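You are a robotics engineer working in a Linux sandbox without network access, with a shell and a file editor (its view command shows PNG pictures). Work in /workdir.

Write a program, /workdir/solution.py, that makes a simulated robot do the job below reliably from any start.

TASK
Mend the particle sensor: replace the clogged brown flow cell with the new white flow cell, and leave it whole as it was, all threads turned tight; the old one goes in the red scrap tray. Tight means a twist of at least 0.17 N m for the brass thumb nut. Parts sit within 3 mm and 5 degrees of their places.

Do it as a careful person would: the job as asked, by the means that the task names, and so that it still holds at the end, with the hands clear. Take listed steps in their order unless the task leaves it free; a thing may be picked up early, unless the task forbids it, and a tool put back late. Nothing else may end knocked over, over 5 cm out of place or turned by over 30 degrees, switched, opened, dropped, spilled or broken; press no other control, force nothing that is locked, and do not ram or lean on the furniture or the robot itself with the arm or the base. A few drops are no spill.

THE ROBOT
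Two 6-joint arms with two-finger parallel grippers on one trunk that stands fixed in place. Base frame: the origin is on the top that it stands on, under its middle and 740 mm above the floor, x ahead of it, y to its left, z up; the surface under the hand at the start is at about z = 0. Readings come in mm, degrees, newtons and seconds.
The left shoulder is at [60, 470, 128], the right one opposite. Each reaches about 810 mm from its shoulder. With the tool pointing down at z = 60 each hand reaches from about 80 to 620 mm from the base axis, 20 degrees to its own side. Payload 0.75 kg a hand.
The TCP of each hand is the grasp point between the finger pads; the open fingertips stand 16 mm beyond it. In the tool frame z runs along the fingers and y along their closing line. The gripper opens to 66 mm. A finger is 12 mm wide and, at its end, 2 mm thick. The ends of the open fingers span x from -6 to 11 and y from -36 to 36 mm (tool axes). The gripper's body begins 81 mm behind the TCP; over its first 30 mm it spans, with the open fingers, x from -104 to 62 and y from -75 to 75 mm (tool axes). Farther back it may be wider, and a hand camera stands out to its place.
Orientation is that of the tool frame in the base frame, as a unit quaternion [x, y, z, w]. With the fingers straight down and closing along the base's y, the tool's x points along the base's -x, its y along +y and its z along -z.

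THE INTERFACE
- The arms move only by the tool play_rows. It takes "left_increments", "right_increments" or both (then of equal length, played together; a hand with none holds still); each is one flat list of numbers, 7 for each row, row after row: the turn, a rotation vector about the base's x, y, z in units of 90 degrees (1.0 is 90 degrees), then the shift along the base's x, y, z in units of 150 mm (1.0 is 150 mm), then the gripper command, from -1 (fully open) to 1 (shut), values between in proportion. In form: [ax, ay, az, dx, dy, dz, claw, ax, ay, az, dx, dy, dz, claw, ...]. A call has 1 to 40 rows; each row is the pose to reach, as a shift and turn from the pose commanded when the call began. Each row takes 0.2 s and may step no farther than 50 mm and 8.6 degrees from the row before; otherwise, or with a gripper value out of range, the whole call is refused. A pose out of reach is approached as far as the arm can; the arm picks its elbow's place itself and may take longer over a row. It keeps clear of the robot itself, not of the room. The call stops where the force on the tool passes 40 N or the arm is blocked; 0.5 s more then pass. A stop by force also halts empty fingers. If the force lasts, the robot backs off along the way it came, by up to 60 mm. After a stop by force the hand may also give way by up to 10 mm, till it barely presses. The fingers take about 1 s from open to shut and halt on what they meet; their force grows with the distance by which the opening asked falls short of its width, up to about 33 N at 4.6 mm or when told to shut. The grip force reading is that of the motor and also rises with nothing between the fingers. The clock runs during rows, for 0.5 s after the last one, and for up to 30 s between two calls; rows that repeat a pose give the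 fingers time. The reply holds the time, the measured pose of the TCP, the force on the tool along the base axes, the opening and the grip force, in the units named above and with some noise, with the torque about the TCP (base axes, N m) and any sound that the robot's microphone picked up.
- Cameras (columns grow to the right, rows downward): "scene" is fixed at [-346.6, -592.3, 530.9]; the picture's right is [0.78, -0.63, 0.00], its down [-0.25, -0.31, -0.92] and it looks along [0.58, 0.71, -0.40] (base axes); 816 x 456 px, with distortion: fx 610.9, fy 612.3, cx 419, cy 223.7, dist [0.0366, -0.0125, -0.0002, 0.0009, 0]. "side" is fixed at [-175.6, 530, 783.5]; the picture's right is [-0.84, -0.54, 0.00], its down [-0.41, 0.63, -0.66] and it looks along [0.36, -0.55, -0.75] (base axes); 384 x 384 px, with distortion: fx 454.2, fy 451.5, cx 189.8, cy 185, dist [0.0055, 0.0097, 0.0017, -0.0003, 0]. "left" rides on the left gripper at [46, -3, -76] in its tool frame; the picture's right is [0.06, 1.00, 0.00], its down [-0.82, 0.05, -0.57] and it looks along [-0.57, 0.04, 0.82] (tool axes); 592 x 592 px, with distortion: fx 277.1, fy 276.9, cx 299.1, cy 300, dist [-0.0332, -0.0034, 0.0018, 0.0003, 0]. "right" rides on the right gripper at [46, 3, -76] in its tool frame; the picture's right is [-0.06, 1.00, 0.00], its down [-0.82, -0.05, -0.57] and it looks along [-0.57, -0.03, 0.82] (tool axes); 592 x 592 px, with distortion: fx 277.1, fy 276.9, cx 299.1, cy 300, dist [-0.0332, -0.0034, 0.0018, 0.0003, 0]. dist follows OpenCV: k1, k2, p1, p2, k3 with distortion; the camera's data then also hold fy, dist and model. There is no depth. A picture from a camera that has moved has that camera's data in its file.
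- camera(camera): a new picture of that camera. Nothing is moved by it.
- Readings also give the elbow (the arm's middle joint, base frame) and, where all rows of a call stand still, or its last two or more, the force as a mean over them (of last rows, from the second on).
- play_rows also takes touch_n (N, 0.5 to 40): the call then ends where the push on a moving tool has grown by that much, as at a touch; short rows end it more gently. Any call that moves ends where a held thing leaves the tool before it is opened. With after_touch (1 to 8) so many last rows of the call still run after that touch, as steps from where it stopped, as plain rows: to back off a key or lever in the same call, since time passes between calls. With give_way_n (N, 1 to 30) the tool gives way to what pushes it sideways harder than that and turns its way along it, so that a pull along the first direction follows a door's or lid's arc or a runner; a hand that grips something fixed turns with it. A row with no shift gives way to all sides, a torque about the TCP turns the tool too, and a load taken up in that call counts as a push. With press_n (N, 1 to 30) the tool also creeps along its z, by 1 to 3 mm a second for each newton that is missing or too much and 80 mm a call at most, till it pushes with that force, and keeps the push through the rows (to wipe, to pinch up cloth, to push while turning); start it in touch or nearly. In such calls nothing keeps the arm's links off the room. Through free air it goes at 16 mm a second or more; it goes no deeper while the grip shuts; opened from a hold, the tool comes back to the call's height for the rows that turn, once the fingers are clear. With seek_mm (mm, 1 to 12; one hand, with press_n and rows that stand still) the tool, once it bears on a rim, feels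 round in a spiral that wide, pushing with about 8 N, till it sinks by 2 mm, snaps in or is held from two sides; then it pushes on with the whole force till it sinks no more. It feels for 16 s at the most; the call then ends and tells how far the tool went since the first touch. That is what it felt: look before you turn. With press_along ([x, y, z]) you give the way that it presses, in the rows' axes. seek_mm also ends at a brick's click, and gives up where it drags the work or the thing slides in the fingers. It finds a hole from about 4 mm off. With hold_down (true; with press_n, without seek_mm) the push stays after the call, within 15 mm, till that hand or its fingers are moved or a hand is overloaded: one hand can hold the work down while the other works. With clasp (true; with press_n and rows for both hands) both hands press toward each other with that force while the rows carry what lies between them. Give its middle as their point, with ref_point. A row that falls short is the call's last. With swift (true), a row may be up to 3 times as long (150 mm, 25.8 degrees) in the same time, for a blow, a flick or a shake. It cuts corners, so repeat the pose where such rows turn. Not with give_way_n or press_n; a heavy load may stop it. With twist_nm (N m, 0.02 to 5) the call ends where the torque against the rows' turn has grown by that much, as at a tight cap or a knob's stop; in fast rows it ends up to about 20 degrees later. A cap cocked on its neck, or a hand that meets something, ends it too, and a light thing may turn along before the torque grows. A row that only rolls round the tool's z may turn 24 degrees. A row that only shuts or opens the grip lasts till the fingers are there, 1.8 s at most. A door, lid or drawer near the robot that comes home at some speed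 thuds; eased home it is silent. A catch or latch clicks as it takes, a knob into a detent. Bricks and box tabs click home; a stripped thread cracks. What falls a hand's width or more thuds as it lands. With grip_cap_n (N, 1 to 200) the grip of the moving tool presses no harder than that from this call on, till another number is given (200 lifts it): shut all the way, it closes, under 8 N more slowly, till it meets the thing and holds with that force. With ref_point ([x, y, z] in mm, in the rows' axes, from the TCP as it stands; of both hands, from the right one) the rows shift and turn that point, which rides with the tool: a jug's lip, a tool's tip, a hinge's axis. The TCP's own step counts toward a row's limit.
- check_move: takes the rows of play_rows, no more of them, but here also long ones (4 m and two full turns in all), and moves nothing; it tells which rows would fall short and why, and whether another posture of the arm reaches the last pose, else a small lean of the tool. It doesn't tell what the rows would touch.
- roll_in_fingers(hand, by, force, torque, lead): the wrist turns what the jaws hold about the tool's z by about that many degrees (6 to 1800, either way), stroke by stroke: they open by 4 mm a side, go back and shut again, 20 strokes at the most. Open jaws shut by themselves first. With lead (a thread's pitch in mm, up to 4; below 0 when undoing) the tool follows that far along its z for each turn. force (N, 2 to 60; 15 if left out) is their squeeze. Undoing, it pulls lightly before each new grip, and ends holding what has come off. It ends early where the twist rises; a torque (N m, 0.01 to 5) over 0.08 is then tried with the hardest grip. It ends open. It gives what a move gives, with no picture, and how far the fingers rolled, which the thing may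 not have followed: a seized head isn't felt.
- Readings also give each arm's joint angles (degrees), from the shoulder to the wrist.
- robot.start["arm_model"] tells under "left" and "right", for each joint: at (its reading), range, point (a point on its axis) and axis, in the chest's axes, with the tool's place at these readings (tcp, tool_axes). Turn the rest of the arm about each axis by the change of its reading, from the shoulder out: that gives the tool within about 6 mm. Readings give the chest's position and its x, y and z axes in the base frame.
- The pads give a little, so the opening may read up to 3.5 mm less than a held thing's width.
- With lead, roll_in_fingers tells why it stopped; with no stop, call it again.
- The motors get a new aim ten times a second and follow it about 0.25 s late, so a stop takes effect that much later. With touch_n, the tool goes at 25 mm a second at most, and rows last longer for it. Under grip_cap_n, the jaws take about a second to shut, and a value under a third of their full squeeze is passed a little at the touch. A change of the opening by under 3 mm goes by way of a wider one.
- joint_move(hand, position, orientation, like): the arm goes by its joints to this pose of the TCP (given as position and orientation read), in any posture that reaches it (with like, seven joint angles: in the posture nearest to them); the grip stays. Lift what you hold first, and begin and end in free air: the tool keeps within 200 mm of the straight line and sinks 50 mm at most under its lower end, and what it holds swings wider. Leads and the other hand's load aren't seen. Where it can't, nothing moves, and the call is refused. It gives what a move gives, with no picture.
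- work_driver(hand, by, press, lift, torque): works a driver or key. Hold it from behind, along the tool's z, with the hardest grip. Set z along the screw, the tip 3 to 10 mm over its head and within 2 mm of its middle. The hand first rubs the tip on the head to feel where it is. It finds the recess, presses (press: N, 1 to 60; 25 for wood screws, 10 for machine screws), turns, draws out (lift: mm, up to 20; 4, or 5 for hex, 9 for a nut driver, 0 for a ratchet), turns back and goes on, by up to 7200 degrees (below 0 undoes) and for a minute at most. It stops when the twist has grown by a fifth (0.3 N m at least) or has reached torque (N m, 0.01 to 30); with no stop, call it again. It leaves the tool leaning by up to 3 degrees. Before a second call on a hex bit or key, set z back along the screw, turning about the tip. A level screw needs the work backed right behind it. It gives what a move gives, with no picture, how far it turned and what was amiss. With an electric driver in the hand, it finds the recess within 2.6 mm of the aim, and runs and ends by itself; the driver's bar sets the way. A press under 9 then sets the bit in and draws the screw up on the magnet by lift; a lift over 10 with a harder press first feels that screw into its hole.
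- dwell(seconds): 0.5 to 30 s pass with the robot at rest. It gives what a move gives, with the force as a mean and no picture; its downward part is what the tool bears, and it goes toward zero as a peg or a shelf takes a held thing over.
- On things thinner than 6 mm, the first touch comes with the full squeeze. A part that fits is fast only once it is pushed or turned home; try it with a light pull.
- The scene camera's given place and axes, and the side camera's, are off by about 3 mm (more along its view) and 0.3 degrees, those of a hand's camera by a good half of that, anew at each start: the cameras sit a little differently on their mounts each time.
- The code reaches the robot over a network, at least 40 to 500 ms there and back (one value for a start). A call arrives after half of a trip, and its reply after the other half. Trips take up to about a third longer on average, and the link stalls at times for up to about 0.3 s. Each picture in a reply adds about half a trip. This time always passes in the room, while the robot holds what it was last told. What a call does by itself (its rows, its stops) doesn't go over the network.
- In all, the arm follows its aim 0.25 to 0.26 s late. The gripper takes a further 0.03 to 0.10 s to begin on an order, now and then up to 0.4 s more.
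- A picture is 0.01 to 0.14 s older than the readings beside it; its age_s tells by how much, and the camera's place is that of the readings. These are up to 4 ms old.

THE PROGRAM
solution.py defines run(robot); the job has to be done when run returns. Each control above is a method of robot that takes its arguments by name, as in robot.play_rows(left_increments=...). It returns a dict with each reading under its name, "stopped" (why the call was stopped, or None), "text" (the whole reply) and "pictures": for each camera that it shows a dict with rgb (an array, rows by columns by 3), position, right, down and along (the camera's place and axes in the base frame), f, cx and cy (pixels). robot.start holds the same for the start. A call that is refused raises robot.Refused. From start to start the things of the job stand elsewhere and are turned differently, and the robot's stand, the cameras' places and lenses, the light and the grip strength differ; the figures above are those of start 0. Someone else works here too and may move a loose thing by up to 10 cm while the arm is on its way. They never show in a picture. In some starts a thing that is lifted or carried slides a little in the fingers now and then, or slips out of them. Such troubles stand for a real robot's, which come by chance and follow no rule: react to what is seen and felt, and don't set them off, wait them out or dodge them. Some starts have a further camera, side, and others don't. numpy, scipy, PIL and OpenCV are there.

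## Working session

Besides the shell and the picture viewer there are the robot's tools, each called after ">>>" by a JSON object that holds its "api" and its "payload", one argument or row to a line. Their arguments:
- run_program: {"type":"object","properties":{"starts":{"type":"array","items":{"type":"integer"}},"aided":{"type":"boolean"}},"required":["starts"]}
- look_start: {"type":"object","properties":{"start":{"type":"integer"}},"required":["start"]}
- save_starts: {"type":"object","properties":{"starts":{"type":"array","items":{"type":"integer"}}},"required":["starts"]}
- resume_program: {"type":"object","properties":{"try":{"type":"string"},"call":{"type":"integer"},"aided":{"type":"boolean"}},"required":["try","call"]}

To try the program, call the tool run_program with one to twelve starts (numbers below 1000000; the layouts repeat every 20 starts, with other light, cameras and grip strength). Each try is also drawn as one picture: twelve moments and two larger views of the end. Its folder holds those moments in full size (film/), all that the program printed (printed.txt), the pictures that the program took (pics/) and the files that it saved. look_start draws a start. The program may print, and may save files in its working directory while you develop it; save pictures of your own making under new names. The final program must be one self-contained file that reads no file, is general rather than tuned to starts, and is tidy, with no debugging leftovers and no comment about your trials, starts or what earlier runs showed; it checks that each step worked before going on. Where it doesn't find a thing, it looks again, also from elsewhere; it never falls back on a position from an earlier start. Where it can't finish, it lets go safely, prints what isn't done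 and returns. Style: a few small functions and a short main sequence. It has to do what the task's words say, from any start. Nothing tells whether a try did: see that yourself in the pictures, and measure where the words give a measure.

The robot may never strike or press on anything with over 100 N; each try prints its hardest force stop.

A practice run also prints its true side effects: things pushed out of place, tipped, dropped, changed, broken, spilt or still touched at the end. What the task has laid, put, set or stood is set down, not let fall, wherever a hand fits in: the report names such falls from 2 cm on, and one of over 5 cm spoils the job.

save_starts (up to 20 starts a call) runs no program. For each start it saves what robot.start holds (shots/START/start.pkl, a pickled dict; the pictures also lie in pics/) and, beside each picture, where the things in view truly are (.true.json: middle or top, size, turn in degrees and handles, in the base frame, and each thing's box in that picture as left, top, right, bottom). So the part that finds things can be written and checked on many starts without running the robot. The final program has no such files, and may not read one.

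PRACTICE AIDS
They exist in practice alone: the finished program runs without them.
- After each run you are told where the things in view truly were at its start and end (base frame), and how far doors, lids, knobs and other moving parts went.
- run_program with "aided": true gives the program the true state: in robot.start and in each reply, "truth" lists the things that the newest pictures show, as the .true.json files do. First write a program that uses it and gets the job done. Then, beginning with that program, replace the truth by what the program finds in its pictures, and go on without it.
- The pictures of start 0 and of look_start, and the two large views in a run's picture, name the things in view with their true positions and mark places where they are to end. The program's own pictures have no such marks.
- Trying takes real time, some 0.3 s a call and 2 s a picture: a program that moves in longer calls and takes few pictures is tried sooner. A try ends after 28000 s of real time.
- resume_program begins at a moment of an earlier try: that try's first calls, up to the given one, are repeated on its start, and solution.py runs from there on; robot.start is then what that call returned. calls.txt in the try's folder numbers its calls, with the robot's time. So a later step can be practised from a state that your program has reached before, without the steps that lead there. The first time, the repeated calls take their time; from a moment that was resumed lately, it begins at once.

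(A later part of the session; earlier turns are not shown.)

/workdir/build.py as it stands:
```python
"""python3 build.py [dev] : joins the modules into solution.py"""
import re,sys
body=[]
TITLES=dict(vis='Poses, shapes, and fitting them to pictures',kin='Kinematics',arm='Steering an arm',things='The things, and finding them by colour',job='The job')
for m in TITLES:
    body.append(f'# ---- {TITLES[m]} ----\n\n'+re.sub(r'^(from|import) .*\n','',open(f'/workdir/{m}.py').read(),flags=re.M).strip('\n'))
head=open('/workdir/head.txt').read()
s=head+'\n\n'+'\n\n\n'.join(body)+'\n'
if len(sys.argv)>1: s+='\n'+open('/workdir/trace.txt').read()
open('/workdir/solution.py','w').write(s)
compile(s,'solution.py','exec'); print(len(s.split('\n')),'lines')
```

```bash
cd /workdir && python3 build.py && cp solution.py /tmp/cand.py && cp old/b032/solution.py solution.py && sed -n 1,560p /tmp/cand.py
```

```text
1674 lines
"""Mend the particle sensor: open it, scrap the brown flow cell, put in the white one, and close it again.

Both hand cameras look for the things by their colours and measure them by fitting their edges. Each arm learns
its own errors from pictures of the sensor, so all poses are 4x4 matrices in the sensor's frame (mm, degrees).
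Every part is moved by the same routine: plan an arm and a hold, look, grip, carry, put, and look again.
A step that goes wrong raises Trouble; the part is then sought afresh and the step is tried again.
"""
import copy
import functools
import itertools

import cv2
import numpy as np
from scipy import ndimage
from scipy.optimize import least_squares
from scipy.spatial.transform import Rotation as Rot


# ---- Poses, shapes, and fitting them to pictures ----

def frame(p=(0, 0, 0), turn=(0, 0, 0)):
    """4x4 pose from a position (mm) and a rotation vector (degrees)."""
    T = np.eye(4)
    T[:3, :3] = Rot.from_rotvec(turn, degrees=True).as_matrix()
    T[:3, 3] = p
    return T


def inv(T):
    U = np.eye(4)
    U[:3, :3] = T[:3, :3].T
    U[:3, 3] = -U[:3, :3] @ T[:3, 3]
    return U


def apply(T, X):
    return np.asarray(X, float) @ T[:3, :3].T + T[:3, 3]


def nudged(T, d):
    """T shifted by d[:3] and turned by d[3:] about its own origin, in the outer axes."""
    U = frame(T[:3, 3] + d[:3], d[3:])
    U[:3, :3] = U[:3, :3] @ T[:3, :3]
    return U


def moved(T, shift):
    return frame(shift) @ T


def gap_between(A, B):
    """The nudge that takes pose B to pose A."""
    return np.r_[A[:3, 3] - B[:3, 3], Rot.from_matrix(A[:3, :3] @ B[:3, :3].T).as_rotvec(degrees=True)]


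def lattice(*axes):
    return np.stack(np.meshgrid(*axes, indexing="ij"), -1).reshape(-1, len(axes)).astype(float)


class Box:
    def __init__(self, x, y, z, weight=1.0):
        self.lo, self.hi = np.array([x, y, z], float).T
        self.points, self.weight = lattice(*np.linspace(self.lo, self.hi, 3).T), weight

    def edges(self, eye, step):
        """Points, directions and weights of the edges that face the eye."""
        out, ends = [], (self.lo, self.hi)
        for a in range(3):
            b, c = (a + 1) % 3, (a + 2) % 3
            for i in (0, 1):
                for j in (0, 1):
                    over = [(eye[b] - ends[i][b]) * (2 * i - 1), (eye[c] - ends[j][c]) * (2 * j - 1)]
                    if max(over) <= 0:
                        continue
                    n = max(2, int((self.hi[a] - self.lo[a]) / step))
                    P = np.zeros((n, 3))
                    P[:, a] = np.linspace(self.lo[a], self.hi[a], 2 * n + 1)[1::2]
                    P[:, b], P[:, c] = ends[i][b], ends[j][c]
                    far2 = ((P - eye) ** 2).sum(1)
                    widths = [over[0] * (self.hi[c] - self.lo[c]) / far2, over[1] * (self.hi[b] - self.lo[b]) / far2]
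                    thin = np.zeros(n, bool)
                    for w in widths:
                        thin |= (w > 0) & (w < 0.011)
                    crease = min(over) > 0
                    w = np.where(thin, 0.0 if crease else 0.4, 0.6 if crease else 1.0)
                    out.append(np.c_[P, np.tile(np.eye(3)[a], (n, 1)), w * self.weight])
        return np.vstack(out) if out else np.zeros((0, 7))

    def hides(self, eye, X):
        D = X - eye
        D[np.abs(D) < 1e-9] = 1e-9
        t0, t1 = (self.lo + 0.15 - eye) / D, (self.hi - 0.15 - eye) / D
        near, far = np.minimum(t0, t1).max(1), np.maximum(t0, t1).min(1)
        return (near < far) & (near < 1) & (far > 0)


class Ring:
    """A circle drawn on a face; unless turned, it looks up."""

    def __init__(self, centre, radius, turn=(0, 0, 0), weight=1.0):
        self.T, self.r, self.weight = frame(centre, turn), radius, weight
        self.points = self.round(radius / 3.9)[:, :3]
        self.lo, self.hi = self.points.min(0), self.points.max(0)

    def round(self, step):
        n = max(12, int(2 * np.pi * self.r / step))
        a = np.arange(n) * 2 * np.pi / n
        u, along = np.c_[np.cos(a), np.sin(a), 0 * a], np.c_[-np.sin(a), np.cos(a), 0 * a]
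        return np.c_[apply(self.T, self.r * u), along @ self.T[:3, :3].T, np.full(n, self.weight)]

    def edges(self, eye, step):
        sight = eye - self.T[:3, 3]
        return self.round(step) if sight @ self.T[:3, 2] > 0.15 * np.linalg.norm(sight) else np.zeros((0, 7))

    def hides(self, eye, X):
        return np.zeros(len(X), bool)


class Rod:
    """An upright cylinder."""

    def __init__(self, x, y, radius, z, weight=1.0):
        self.c, self.r, self.z, self.weight = np.array([x, y], float), radius, z, weight
        self.lo, self.hi = np.r_[self.c - radius, z[0]], np.r_[self.c + radius, z[1]]
        self.ends = [Ring((x, y, height), radius, weight=weight) for height in z]
        self.points = np.vstack([end.points for end in self.ends])

    def edges(self, eye, step):
        out, d = [], eye[:2] - self.c
        for end, open_to_eye in zip(self.ends, (eye[2] < self.z[0], eye[2] > self.z[1])):
            E = end.round(step)
            if not open_to_eye:
                E = E[((eye[:2] - E[:, :2]) * (E[:, :2] - self.c)).sum(1) > 0] * [1, 1, 1, 1, 1, 1, 0.5]
            out.append(E)
        if np.hypot(*d) > self.r:
            zs = np.arange(self.z[0] + step / 2, self.z[1], step)
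            for side in (-1, 1):
                b = np.arctan2(d[1], d[0]) + side * np.arccos(self.r / np.hypot(*d))
                p = self.c + self.r * np.array([np.cos(b), np.sin(b)])
                out.append(np.c_[np.tile(p, (len(zs), 1)), zs, np.tile([0, 0, 1, self.weight], (len(zs), 1))])
        return np.vstack(out)

    def hides(self, eye, X):
        D = X - eye
        D[np.abs(D) < 1e-9] = 1e-9
        t0, t1 = (self.z[0] + 0.15 - eye[2]) / D[:, 2], (self.z[1] - 0.15 - eye[2]) / D[:, 2]
        near, far = np.clip(np.minimum(t0, t1), 0, 1), np.clip(np.maximum(t0, t1), 0, 1)
        o = eye[:2] - self.c
        t = np.clip(-(D[:, :2] @ o) / (D[:, :2] ** 2).sum(1), near, far)
        return (near < far) & (np.linalg.norm(o + t[:, None] * D[:, :2], axis=1) < self.r - 0.15)


class View:
    """A picture with its camera's pose and the pixels that the fingers leave free."""

    def __init__(self, pic):
        self.rgb = np.asarray(pic["rgb"])
        self.img = cv2.GaussianBlur(self.rgb.astype(np.float32) ** 2 / 255, (0, 0), 0.6)
        self.f = np.array([pic["f"], pic.get("fy", pic["f"])], float)
        self.c = np.array([pic["cx"], pic["cy"]], float)
        self.dist = np.array(pic.get("dist", np.zeros(5)), float)
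        self.T = frame(pic["position"])
        self.T[:3, :3] = Rot.from_matrix(np.array([pic["right"], pic["down"], pic["along"]]).T).as_matrix()
        self.free = np.ones(self.rgb.shape[:2], np.uint8)

    def shrunk(self, scale):
        small = copy.copy(self)
        small.img, small.free = (cv2.resize(a, None, None, scale, scale, cv2.INTER_AREA) for a in (self.img, self.free))
        small.f, small.c = self.f * scale, (self.c + 0.5) * scale - 0.5
        return small

    def project(self, X):
        Y = (np.atleast_2d(X) - self.T[:3, 3]) @ self.T[:3, :3]
        x, y = (Y[:, :2] / np.maximum(Y[:, 2:], 1e-3)).T
        k1, k2, p1, p2, k3 = self.dist
        r2 = np.minimum(x * x + y * y, 3.5)
        g = 1 + r2 * (k1 + r2 * (k2 + r2 * k3))
        xy = np.clip(x * y, -2, 2)
        uv = np.c_[x * g + 2 * p1 * xy + p2 * (r2 + 2 * np.minimum(x * x, r2)),
                   y * g + 2 * p2 * xy + p1 * (r2 + 2 * np.minimum(y * y, r2))]
        return np.clip(uv * self.f + self.c, -5e3, 5e3)

    def rays(self, uv):
        K = np.array([[self.f[0], 0, self.c[0]], [0, self.f[1], self.c[1]], [0, 0, 1]])
        n = cv2.undistortPoints(np.array(uv, float).reshape(-1, 1, 2), K, self.dist).reshape(-1, 2)
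        return np.c_[n, np.ones(len(n))] @ self.T[:3, :3].T

    def on_level(self, uv, z):
        d = self.rays(uv)
        return self.T[:3, 3] + d * ((z - self.T[2, 3]) / d[:, 2])[:, None]

    def sees(self, uv, margin=3):
        h, w = self.free.shape
        ok = (uv >= margin).all(1) & (uv[:, 0] < w - 1 - margin) & (uv[:, 1] < h - 1 - margin)
        ok[ok] = self.free[np.rint(uv[ok, 1]).astype(int), np.rint(uv[ok, 0]).astype(int)] > 0
        return ok

    def sample(self, uv):
        uv = np.asarray(uv, np.float32)
        return cv2.remap(self.img, uv[..., 0], uv[..., 1], cv2.INTER_CUBIC, borderMode=cv2.BORDER_REPLICATE)


def visible_edges(view, shape, T, others=(), pixels=4.0):
    """Edge samples (point, direction, weight; in the shape's frame) that the view can see."""
    eye = apply(inv(T), view.T[:3, 3])
    step = pixels * np.linalg.norm(eye - np.clip(eye, [-30, -30, 0], [30, 30, 60])) / view.f[0]
    E = np.vstack([s.edges(eye, step) for s in shape])
    E = E[(E[:, 6] > 0) & view.sees(view.project(apply(T, E[:, :3])))]
    E[:, 6] *= np.linalg.norm(np.cross(E[:, :3] - eye, E[:, 3:6]), axis=1) / np.linalg.norm(E[:, :3] - eye, axis=1)
    for solids, U in [(shape, T), *others]:
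        back = inv(U)
        for s in solids:
            E = E[~s.hides(apply(back, view.T[:3, 3]), apply(back @ T, E[:, :3]))]
    return E


def edge_pixels(view, E, T):
    """Where the samples fall in the picture, and the normals of their edges there."""
    uv = view.project(apply(T, E[:, :3]))
    t = view.project(apply(T, E[:, :3] + 0.2 * E[:, 3:6])) - uv
    t /= np.linalg.norm(t, axis=1, keepdims=True) + 1e-9
    return uv, np.c_[-t[:, 1], t[:, 0]]


def find_edges(view, uv, normal, reach):
    """For each sample, the offset along its normal of the likeliest colour step, and its strength."""
    s = np.arange(-reach - 1.5, reach + 1.6, 0.5)
    along = np.c_[normal[:, 1], -normal[:, 0]]
    line = uv[:, None] + s[None, :, None] * normal[:, None]
    profile = sum(view.sample(line + k * along[:, None]) for k in (-1.2, 0, 1.2)) / 3
    g = np.linalg.norm(profile[:, 2:] - profile[:, :-2], axis=2)
    s, least = s[2:-2], np.sqrt(np.clip(profile[:, 2:-2].max(2), 16, 100)) / 2
    a, b, c = g[:, :-2], g[:, 1:-1], g[:, 2:]
    score = np.where((b >= a) & (b > c) & (b > least), np.sqrt(b) * np.exp(-0.7 * (s / reach) ** 2), 0)
    i, k = np.arange(len(uv)), score.argmax(1)
    a, b, c = a[i, k], b[i, k], c[i, k]
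    return s[k] + 0.25 * (a - c) / np.minimum(a - 2 * b + c, -1e-6), np.where(score[i, k] > 0, b, 0)


def fit_pose(view, shape, T, spread, others=(), reaches=(6, 4, 2.5, 2), prior=None):
    """Lay the shape's edges on the picture's, from pose T on. spread: doubt about the prior (6 sigmas or a
    covariance). Gives the pose, the share of edges found, and the covariance."""
    spread = np.asarray(spread, float)
    firm = np.linalg.inv(np.diag(spread ** 2) if spread.ndim == 1 else spread)
    prior = T if prior is None else prior
    for reach in reaches:
        E = visible_edges(view, shape, T, others)
        if len(E) < 12:
            return T, 0.0, np.linalg.inv(firm)
        uv, normal = edge_pixels(view, E, T)
        off, strength = find_edges(view, uv, normal, reach)
        goal = uv + off[:, None] * normal
        trust = E[:, 6] * np.minimum(strength / 25, 1)
        J = np.stack([((view.project(apply(nudged(T, 0.01 * d), E[:, :3])) - uv) * normal).sum(1) / 0.01
                      for d in np.eye(6)], 1)
        for width in np.linspace(0.5 * reach, 0.25 * reach, 5):
            miss = ((goal - view.project(apply(T, E[:, :3]))) * normal).sum(1)
            w = trust / (1 + (miss / width) ** 2) ** 2
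            H = J.T @ (J * w[:, None]) + firm
            T = nudged(T, np.linalg.solve(H, J.T @ (w * miss) + firm @ gap_between(prior, T)))
    found = (strength > 0) & (np.abs(miss) < max(1.0, 0.45 * view.f[0] / np.linalg.norm((T - view.T)[:3, 3])))
    return T, float(E[found, 6].sum() / E[:, 6].sum()), np.linalg.inv(H)


def fit_jointly(views, shape, T, others):
    """Fit a pose to one picture after another. Gives the pose and each picture's share of edges found."""
    cov, shares = np.diag([8.0] * 3 + [12.0] * 3) ** 2, []
    for view in views:
        T, share, cov = fit_pose(view, shape, T, cov + np.eye(6), others, (5, 3, 2))
        shares.append(share)
    return T, shares


def evidence(view, shape, marks, T, others):
    """The weight of those marks on a shape that the picture shows where they belong, less that of the rest."""
    T = fit_pose(view, shape, T, (3, 3, 3, 2, 2, 2), others)[0]
    E = visible_edges(view, marks, T, [(shape, T), *others])
    return E[:, 6] @ np.where(find_edges(view, *edge_pixels(view, E, T), 2)[1] > 8, 1, -1) if len(E) else 0


@functools.lru_cache(maxsize=3)
def edge_maps(view):
    """How strong an edge lies near each pixel, for eight directions of its normal."""
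    gx, gy = (cv2.Sobel(view.img, cv2.CV_32F, i, 1 - i, scale=1 / 8) for i in (1, 0))
    xx, xy, yy = (gx * gx).sum(2), (gx * gy).sum(2), (gy * gy).sum(2)
    size, angle = np.sqrt(xx + yy), 0.5 * np.arctan2(2 * xy, xx - yy)
    size = np.clip((size - 3) / 12, 0, 1) * view.free
    return np.stack([cv2.GaussianBlur(size * np.cos(angle - k * np.pi / 8) ** 16, (0, 0), 1.3) for k in range(8)])


def slide_scores(view, shape, T, slide, others):
    """How well the shape's edges meet the picture's when they are slid down and across by these numbers of
    pixels; and the middle of those edges."""
    maps, E = edge_maps(view), visible_edges(view, shape, T, others, pixels=7)
    if len(E) < 8:
        return np.zeros((len(slide), len(slide))), None
    uv, normal = edge_pixels(view, E, T)
    k = np.rint(np.arctan2(normal[:, 1], normal[:, 0]) * 8 / np.pi).astype(int) % 8
    u, v = (np.clip(np.rint(uv[:, i, None]).astype(int) + slide, 0, maps.shape[2 - i] - 1) for i in (0, 1))
    return np.tensordot(E[:, 6], maps[k[:, None, None], v[:, :, None], u[:, None, :]], 1) / E[:, 6].sum(), uv.mean(0)


def search_pose(view, shape, guesses, pixels, others=(), keep=4, height=None):
    """The best poses among the guesses, each slid across the picture by up to so many pixels: swung about
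    the camera, or else shifted level at the given height."""
    found, poses, slide = [], [], np.arange(-pixels, pixels + 1, 2)
    for T in guesses:
        score, middle = slide_scores(view, shape, T, slide, others)
        j, i = np.unravel_index(score.argmax(), score.shape)
        if middle is not None:
            found.append((score[j, i], T, [middle, middle + (slide[i], slide[j])]))
    for _, T, ends in sorted(found, key=lambda f: -f[0])[:keep]:
        if height is None:
            a, b = (d / np.linalg.norm(d) for d in view.rays(ends))
            poses.append(frame(view.T[:3, 3], np.degrees(np.cross(a, b))) @ moved(T, -view.T[:3, 3]))
        else:
            a, b = view.on_level(ends, height)
            poses.append(moved(T, b - a))
    return poses


def search_jointly(views, shape, guesses, place, others, keep):
    """The best poses among the guesses at a place, each shifted in space so as to suit all the pictures."""
    slide, shifts = np.arange(-20, 21, 2), lattice(range(-12, 13, 2), range(-12, 13, 2), range(-18, 13, 2))
    cells = [np.clip(np.rint((view.project(place + shifts) - view.project(place)) / 2).astype(int) + 10, 0, 20).T
             for view in views]
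    found = []
    for T in guesses:
        score = sum(slide_scores(view, shape, T, slide, others)[0][v, u] for view, (u, v) in zip(views, cells))
        found.append((score.max(), moved(T, shifts[score.argmax()])))
    return [T for _, T in sorted(found, key=lambda f: -f[0])[:keep]]


# ---- Kinematics ----

USED = [0, 1, 3, 4, 5, 6]


class Chain:
    """Kinematics of one arm, from the model that the robot hands over."""

    def __init__(self, model, chest):
        self.at = np.array(model["at"])[USED]
        self.points = np.array(model["point"])[USED] + chest
        self.axes = np.array(model["axis"])[USED]
        self.axes /= np.linalg.norm(self.axes, axis=1, keepdims=True)
        self.limits = np.array(model["range"])[USED]
        self.home = frame(np.array(model["tcp"]) + chest)
        self.home[:3, :3] = Rot.from_matrix(np.array(model["tool_axes"]).T).as_matrix()
        self.spin = np.sign(self.axes[5] @ self.home[:3, 2])

    def solve(self, q):
        """Tool pose, Jacobian (per degree) and joint places at the angles q."""
        turns = Rot.from_rotvec(self.axes * (q - self.at)[:, None], degrees=True).as_matrix()
        T, axes, points = np.eye(4), np.zeros((6, 3)), np.zeros((6, 3))
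        for i in range(6):
            axes[i], points[i] = T[:3, :3] @ self.axes[i], apply(T, self.points[i])
            step = np.eye(4)
            step[:3, :3], step[:3, 3] = turns[i], self.points[i] - turns[i] @ self.points[i]
            T = T @ step
        T = T @ self.home
        return T, np.r_[np.radians(np.cross(axes, T[:3, 3] - points).T), axes.T], points

    def pose(self, q):
        return self.solve(q)[0]

    def angles(self, T, q):
        """Joint angles in the posture of q that give the pose T, or None."""
        x = self.pose(q)[:3, :3].T @ T[:3, 0]
        q = q + np.r_[np.zeros(5), self.spin * np.degrees(np.arctan2(x[1], x[0]))]
        for _ in range(25):
            now, J, _ = self.solve(q)
            miss = gap_between(T, now)
            if np.abs(miss).max() < 0.01:
                return np.r_[q[:5], (q[5] + 180) % 360 - 180]
            step = np.linalg.solve(J.T @ J + 1e-4 * np.eye(6), J.T @ miss)
            q = q + step / max(1, np.abs(step).max() / 20)
        return None

    def margin(self, q):
        """Degrees left to the nearest end of a joint's range."""
        return min((q - self.limits[:, 0]).min(), (self.limits[:, 1] - q).min())

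    def load(self, q):
        """Gravity's pull on each joint, in N m, for rough link masses."""
        T, J, points = self.solve(q)
        weights = [(1, (points[1] + points[2]) / 2, 0.8), (2, (points[2] + points[4]) / 2, 0.7),
                   (5, apply(T, [-10, 0, -115]), 0.75)]
        out = np.zeros(6)
        for last, place, kg in weights:
            arm = np.cross(place - points[:last + 1], [0, 0, -9.81e-3 * kg])
            out[:last + 1] += (arm * J[3:, :last + 1].T).sum(1)
        return out


def read_pose(reply, hand):
    T = frame(reply[hand + "_position"])
    T[:3, :3] = Rot.from_quat(reply[hand + "_orientation"]).as_matrix()
    return T


def read_angles(chain, reply, hand):
    """The joint readings, sharpened by the finer reading of the tool's place."""
    q = np.array(reply[hand + "_joint angles"], float)[USED]
    T, J, _ = chain.solve(q)
    w = 1 / np.array([0.1] * 3 + [0.06] * 3) ** 2
    return q + np.linalg.solve(J.T @ (J * w[:, None]) + np.eye(6) / 0.04 ** 2,
                               J.T @ (w * gap_between(read_pose(reply, hand), T)))


# ---- Steering an arm ----

OPEN = 66.0
FINGER = np.array([(6.6, 0, 18.6), (6.6, 2, 18.9), (19.6, 19.75, -36), (30, 19.75, -50.8), (30, 80, -50.8),
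                   (-23.5, 80, -66.7), (-23.5, 9, -66.7), (-31, 8, -51), (-3.5, 0, 18.5)])


class Trouble(Exception):
    """A step didn't work out."""


def downward(p, yaw=0.0, lean=0.0):
    """Tool pose with the fingers down; at yaw 0 they close along y and the camera looks toward x.
    With a lean, the fingers point toward where the camera looks."""
    return frame(p, (0, 0, yaw)) @ frame(turn=(0, 180 - lean, 0))


def heading(T):
    """The yaw of a tool or a thing."""
    return np.degrees(np.arctan2(-T[0, 1], T[1, 1]))


class Arm:
    """One arm, steered by true poses in the sensor's frame.

    Its errors are learnt from pictures of the sensor: six joint offsets, three joints' sag under load,
    the camera's seat on the hand, and the sensor's pose in the base frame."""

    DOUBT = np.r_[[2.5] * 6, 0.1, 0.3, 0.1, [1.7] * 3, [0.25] * 3, 60, 60, 0.5, 0.05, 0.05, 5.0]

    def __init__(self, robot, hand):
        start = robot.start
        self.robot, self.hand, self.side = robot, hand, 1 if hand == "left" else -1
        self.chain = Chain(start["arm_model"][hand], np.array(start["chest position"]))
        self.mount = inv(self.chain.home) @ View(start["pictures"][hand]).T
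        self.usual = 0.2 * np.eye(21)[7]
        self.errors = self.usual.copy()
        self.sightings, self.lag, self.opening = [], np.zeros((2, 6)), OPEN
        self.part = self.hold = self.width = self.bench = self.stop = None
        self.busy = False
        self.take(start)
        self.aim = self.chain.pose(self.q)

    def take(self, reply):
        self.reply = reply
        self.q = read_angles(self.chain, reply, self.hand)
        self.gap, self.push = reply[self.hand + "_finger_gap"], reply[self.hand + "_ft_force"][2]

    def base(self, errors=None):
        """The base frame, as seen from the sensor."""
        errors = self.errors if errors is None else errors
        return inv(frame(errors[15:18], errors[18:]))

    def bend(self, load, errors):
        d = errors[:6].copy()
        d[[1, 2, 4]] += errors[6:9] * load[[1, 2, 4]]
        return d

    def tool(self, q=None):
        """Where the tool truly is at these joint readings."""
        q = self.q if q is None else q
        return self.base() @ self.chain.pose(q + self.bend(self.chain.load(q), self.errors))

    def eye(self):
        """The camera's pose in the tool's frame."""
        return nudged(self.mount, self.errors[9:15])

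    def readings_for(self, T, q=None):
        """The joint readings at which the tool truly has this pose, or None if it is out of reach."""
        true = self.chain.angles(inv(self.base()) @ T, self.chain.at if q is None else q)
        if true is None:
            return None
        q = true - self.bend(self.chain.load(true - self.errors[:6]), self.errors)
        return q if min(self.chain.margin(q), self.chain.margin(true)) > 0 else None

    def effort(self, T, things=()):
        """What a pose costs the arm: little with the elbow bent and the wrist unwound; inf at a joint's end,
        with the hand too flat, or where the forearm comes near one of the things."""
        near = np.linalg.norm(T[:3, 3] - apply(self.base(), self.chain.points[1])) < 720
        q = self.readings_for(T) if near and T[2, 2] < -0.42 else None
        if q is None or self.chain.margin(q) < 4 or q[2] < 20 or abs(q[5]) > 160:
            return np.inf
        forearm = apply(self.base(), np.linspace(*self.chain.solve(q)[2][[2, 4]], 12))
        if any(thing.clearance(forearm) < 45 for thing in things):
            return np.inf
        return max(0, 55 - q[2]) / 15 + abs(q[5]) / 400 + 5 * (T[2, 2] > -0.55)

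    def expect(self, T):
        """Take the sensor to stand at T, as this arm has reckoned so far."""
        T = inv(self.base()) @ T
        self.usual[[15, 16, 20]] = self.errors[[15, 16, 20]] = *T[:2, 3], heading(T)

    def sighted(self, view, T, cov):
        """Learn from a picture in which the sensor seemed to lie at T."""
        view.T = inv(T) @ view.T
        lever = np.eye(6)
        lever[:3, 3:] = -np.radians(np.cross(np.eye(3), (view.T @ inv(self.eye()))[:3, 3]))
        cov = lever @ cov @ lever.T + np.diag([0.3] * 3 + [0.07] * 3) ** 2
        self.sightings.append((view.q, self.chain.load(view.q), view.T, np.linalg.inv(np.linalg.cholesky(cov))))

        def misses(errors):
            base, unmount = self.base(errors), inv(nudged(self.mount, errors[9:15]))
            return np.concatenate([(errors - self.usual) / self.DOUBT] + [
                weight @ gap_between(camera @ unmount, base @ self.chain.pose(q + self.bend(load, errors)))
                for q, load, camera, weight in self.sightings])
        self.errors = least_squares(misses, self.errors, loss="soft_l1", f_scale=2, x_scale=self.DOUBT,
                                    max_nfev=12 if len(self.sightings) < 7 else 3).x

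    def look(self):
        view = View(self.robot.camera(camera=self.hand)["pictures"][self.hand])
        view.q = self.q
        self.place_view(view)
        for side in (-1, 1):
            corners = (FINGER + [0, self.gap / 2, 0]) * [1, side, 1]
            outline = np.vstack([np.linspace(a, b, 8) for a, b in zip(corners, np.roll(corners, -1, 0))])
            uv = np.rint(view.project(apply(self.tool(), outline))).astype(np.int32)
            cv2.fillPoly(view.free, [uv], 0)
            cv2.polylines(view.free, [uv], True, 0, 9)
        return view

    def place_view(self, view):
        view.T = self.tool(view.q) @ self.eye()
        return view

    def trail(self, q, way=0):
        """How far each joint's command has to lead it to move it that way (-1, 1) or to leave it at rest (0)."""
        load = abs(self.chain.load(q)[1])
        middle = np.array([0, -0.17 * load, -0.5, 0, 0, 0]) + self.lag[0]
        return middle + way * (np.array([0.2, 0.14 * load, 0.33, 0.13, 0.17, 0.17]) + self.lag[1])

    def play(self, aims, **options):
        """Command these poses, one for each row. False if the call was stopped."""
        for first in range(0, len(aims), 40):
            rows = []
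            for T in aims[first:first + 40]:
                d = gap_between(T, self.aim)
                rows += [*d[3:] / 90, *d[:3] / 150, 1 - 2 * self.opening / OPEN]
            self.take(self.robot.play_rows(**{self.hand + "_increments": [float(r) for r in rows]}, **options))
            self.aim = T
            self.stop = self.reply["stopped"]
            if self.stop:
                self.settle()
            if self.part and self.gap < self.width - 5:
                raise Trouble(f"the {self.part.name} slipped from the fingers")
            if self.stop:
                return False
        return True

    def path(self, goal, step, start=None):
        """Joint readings along the straight way to a pose, eased at both ends."""
```

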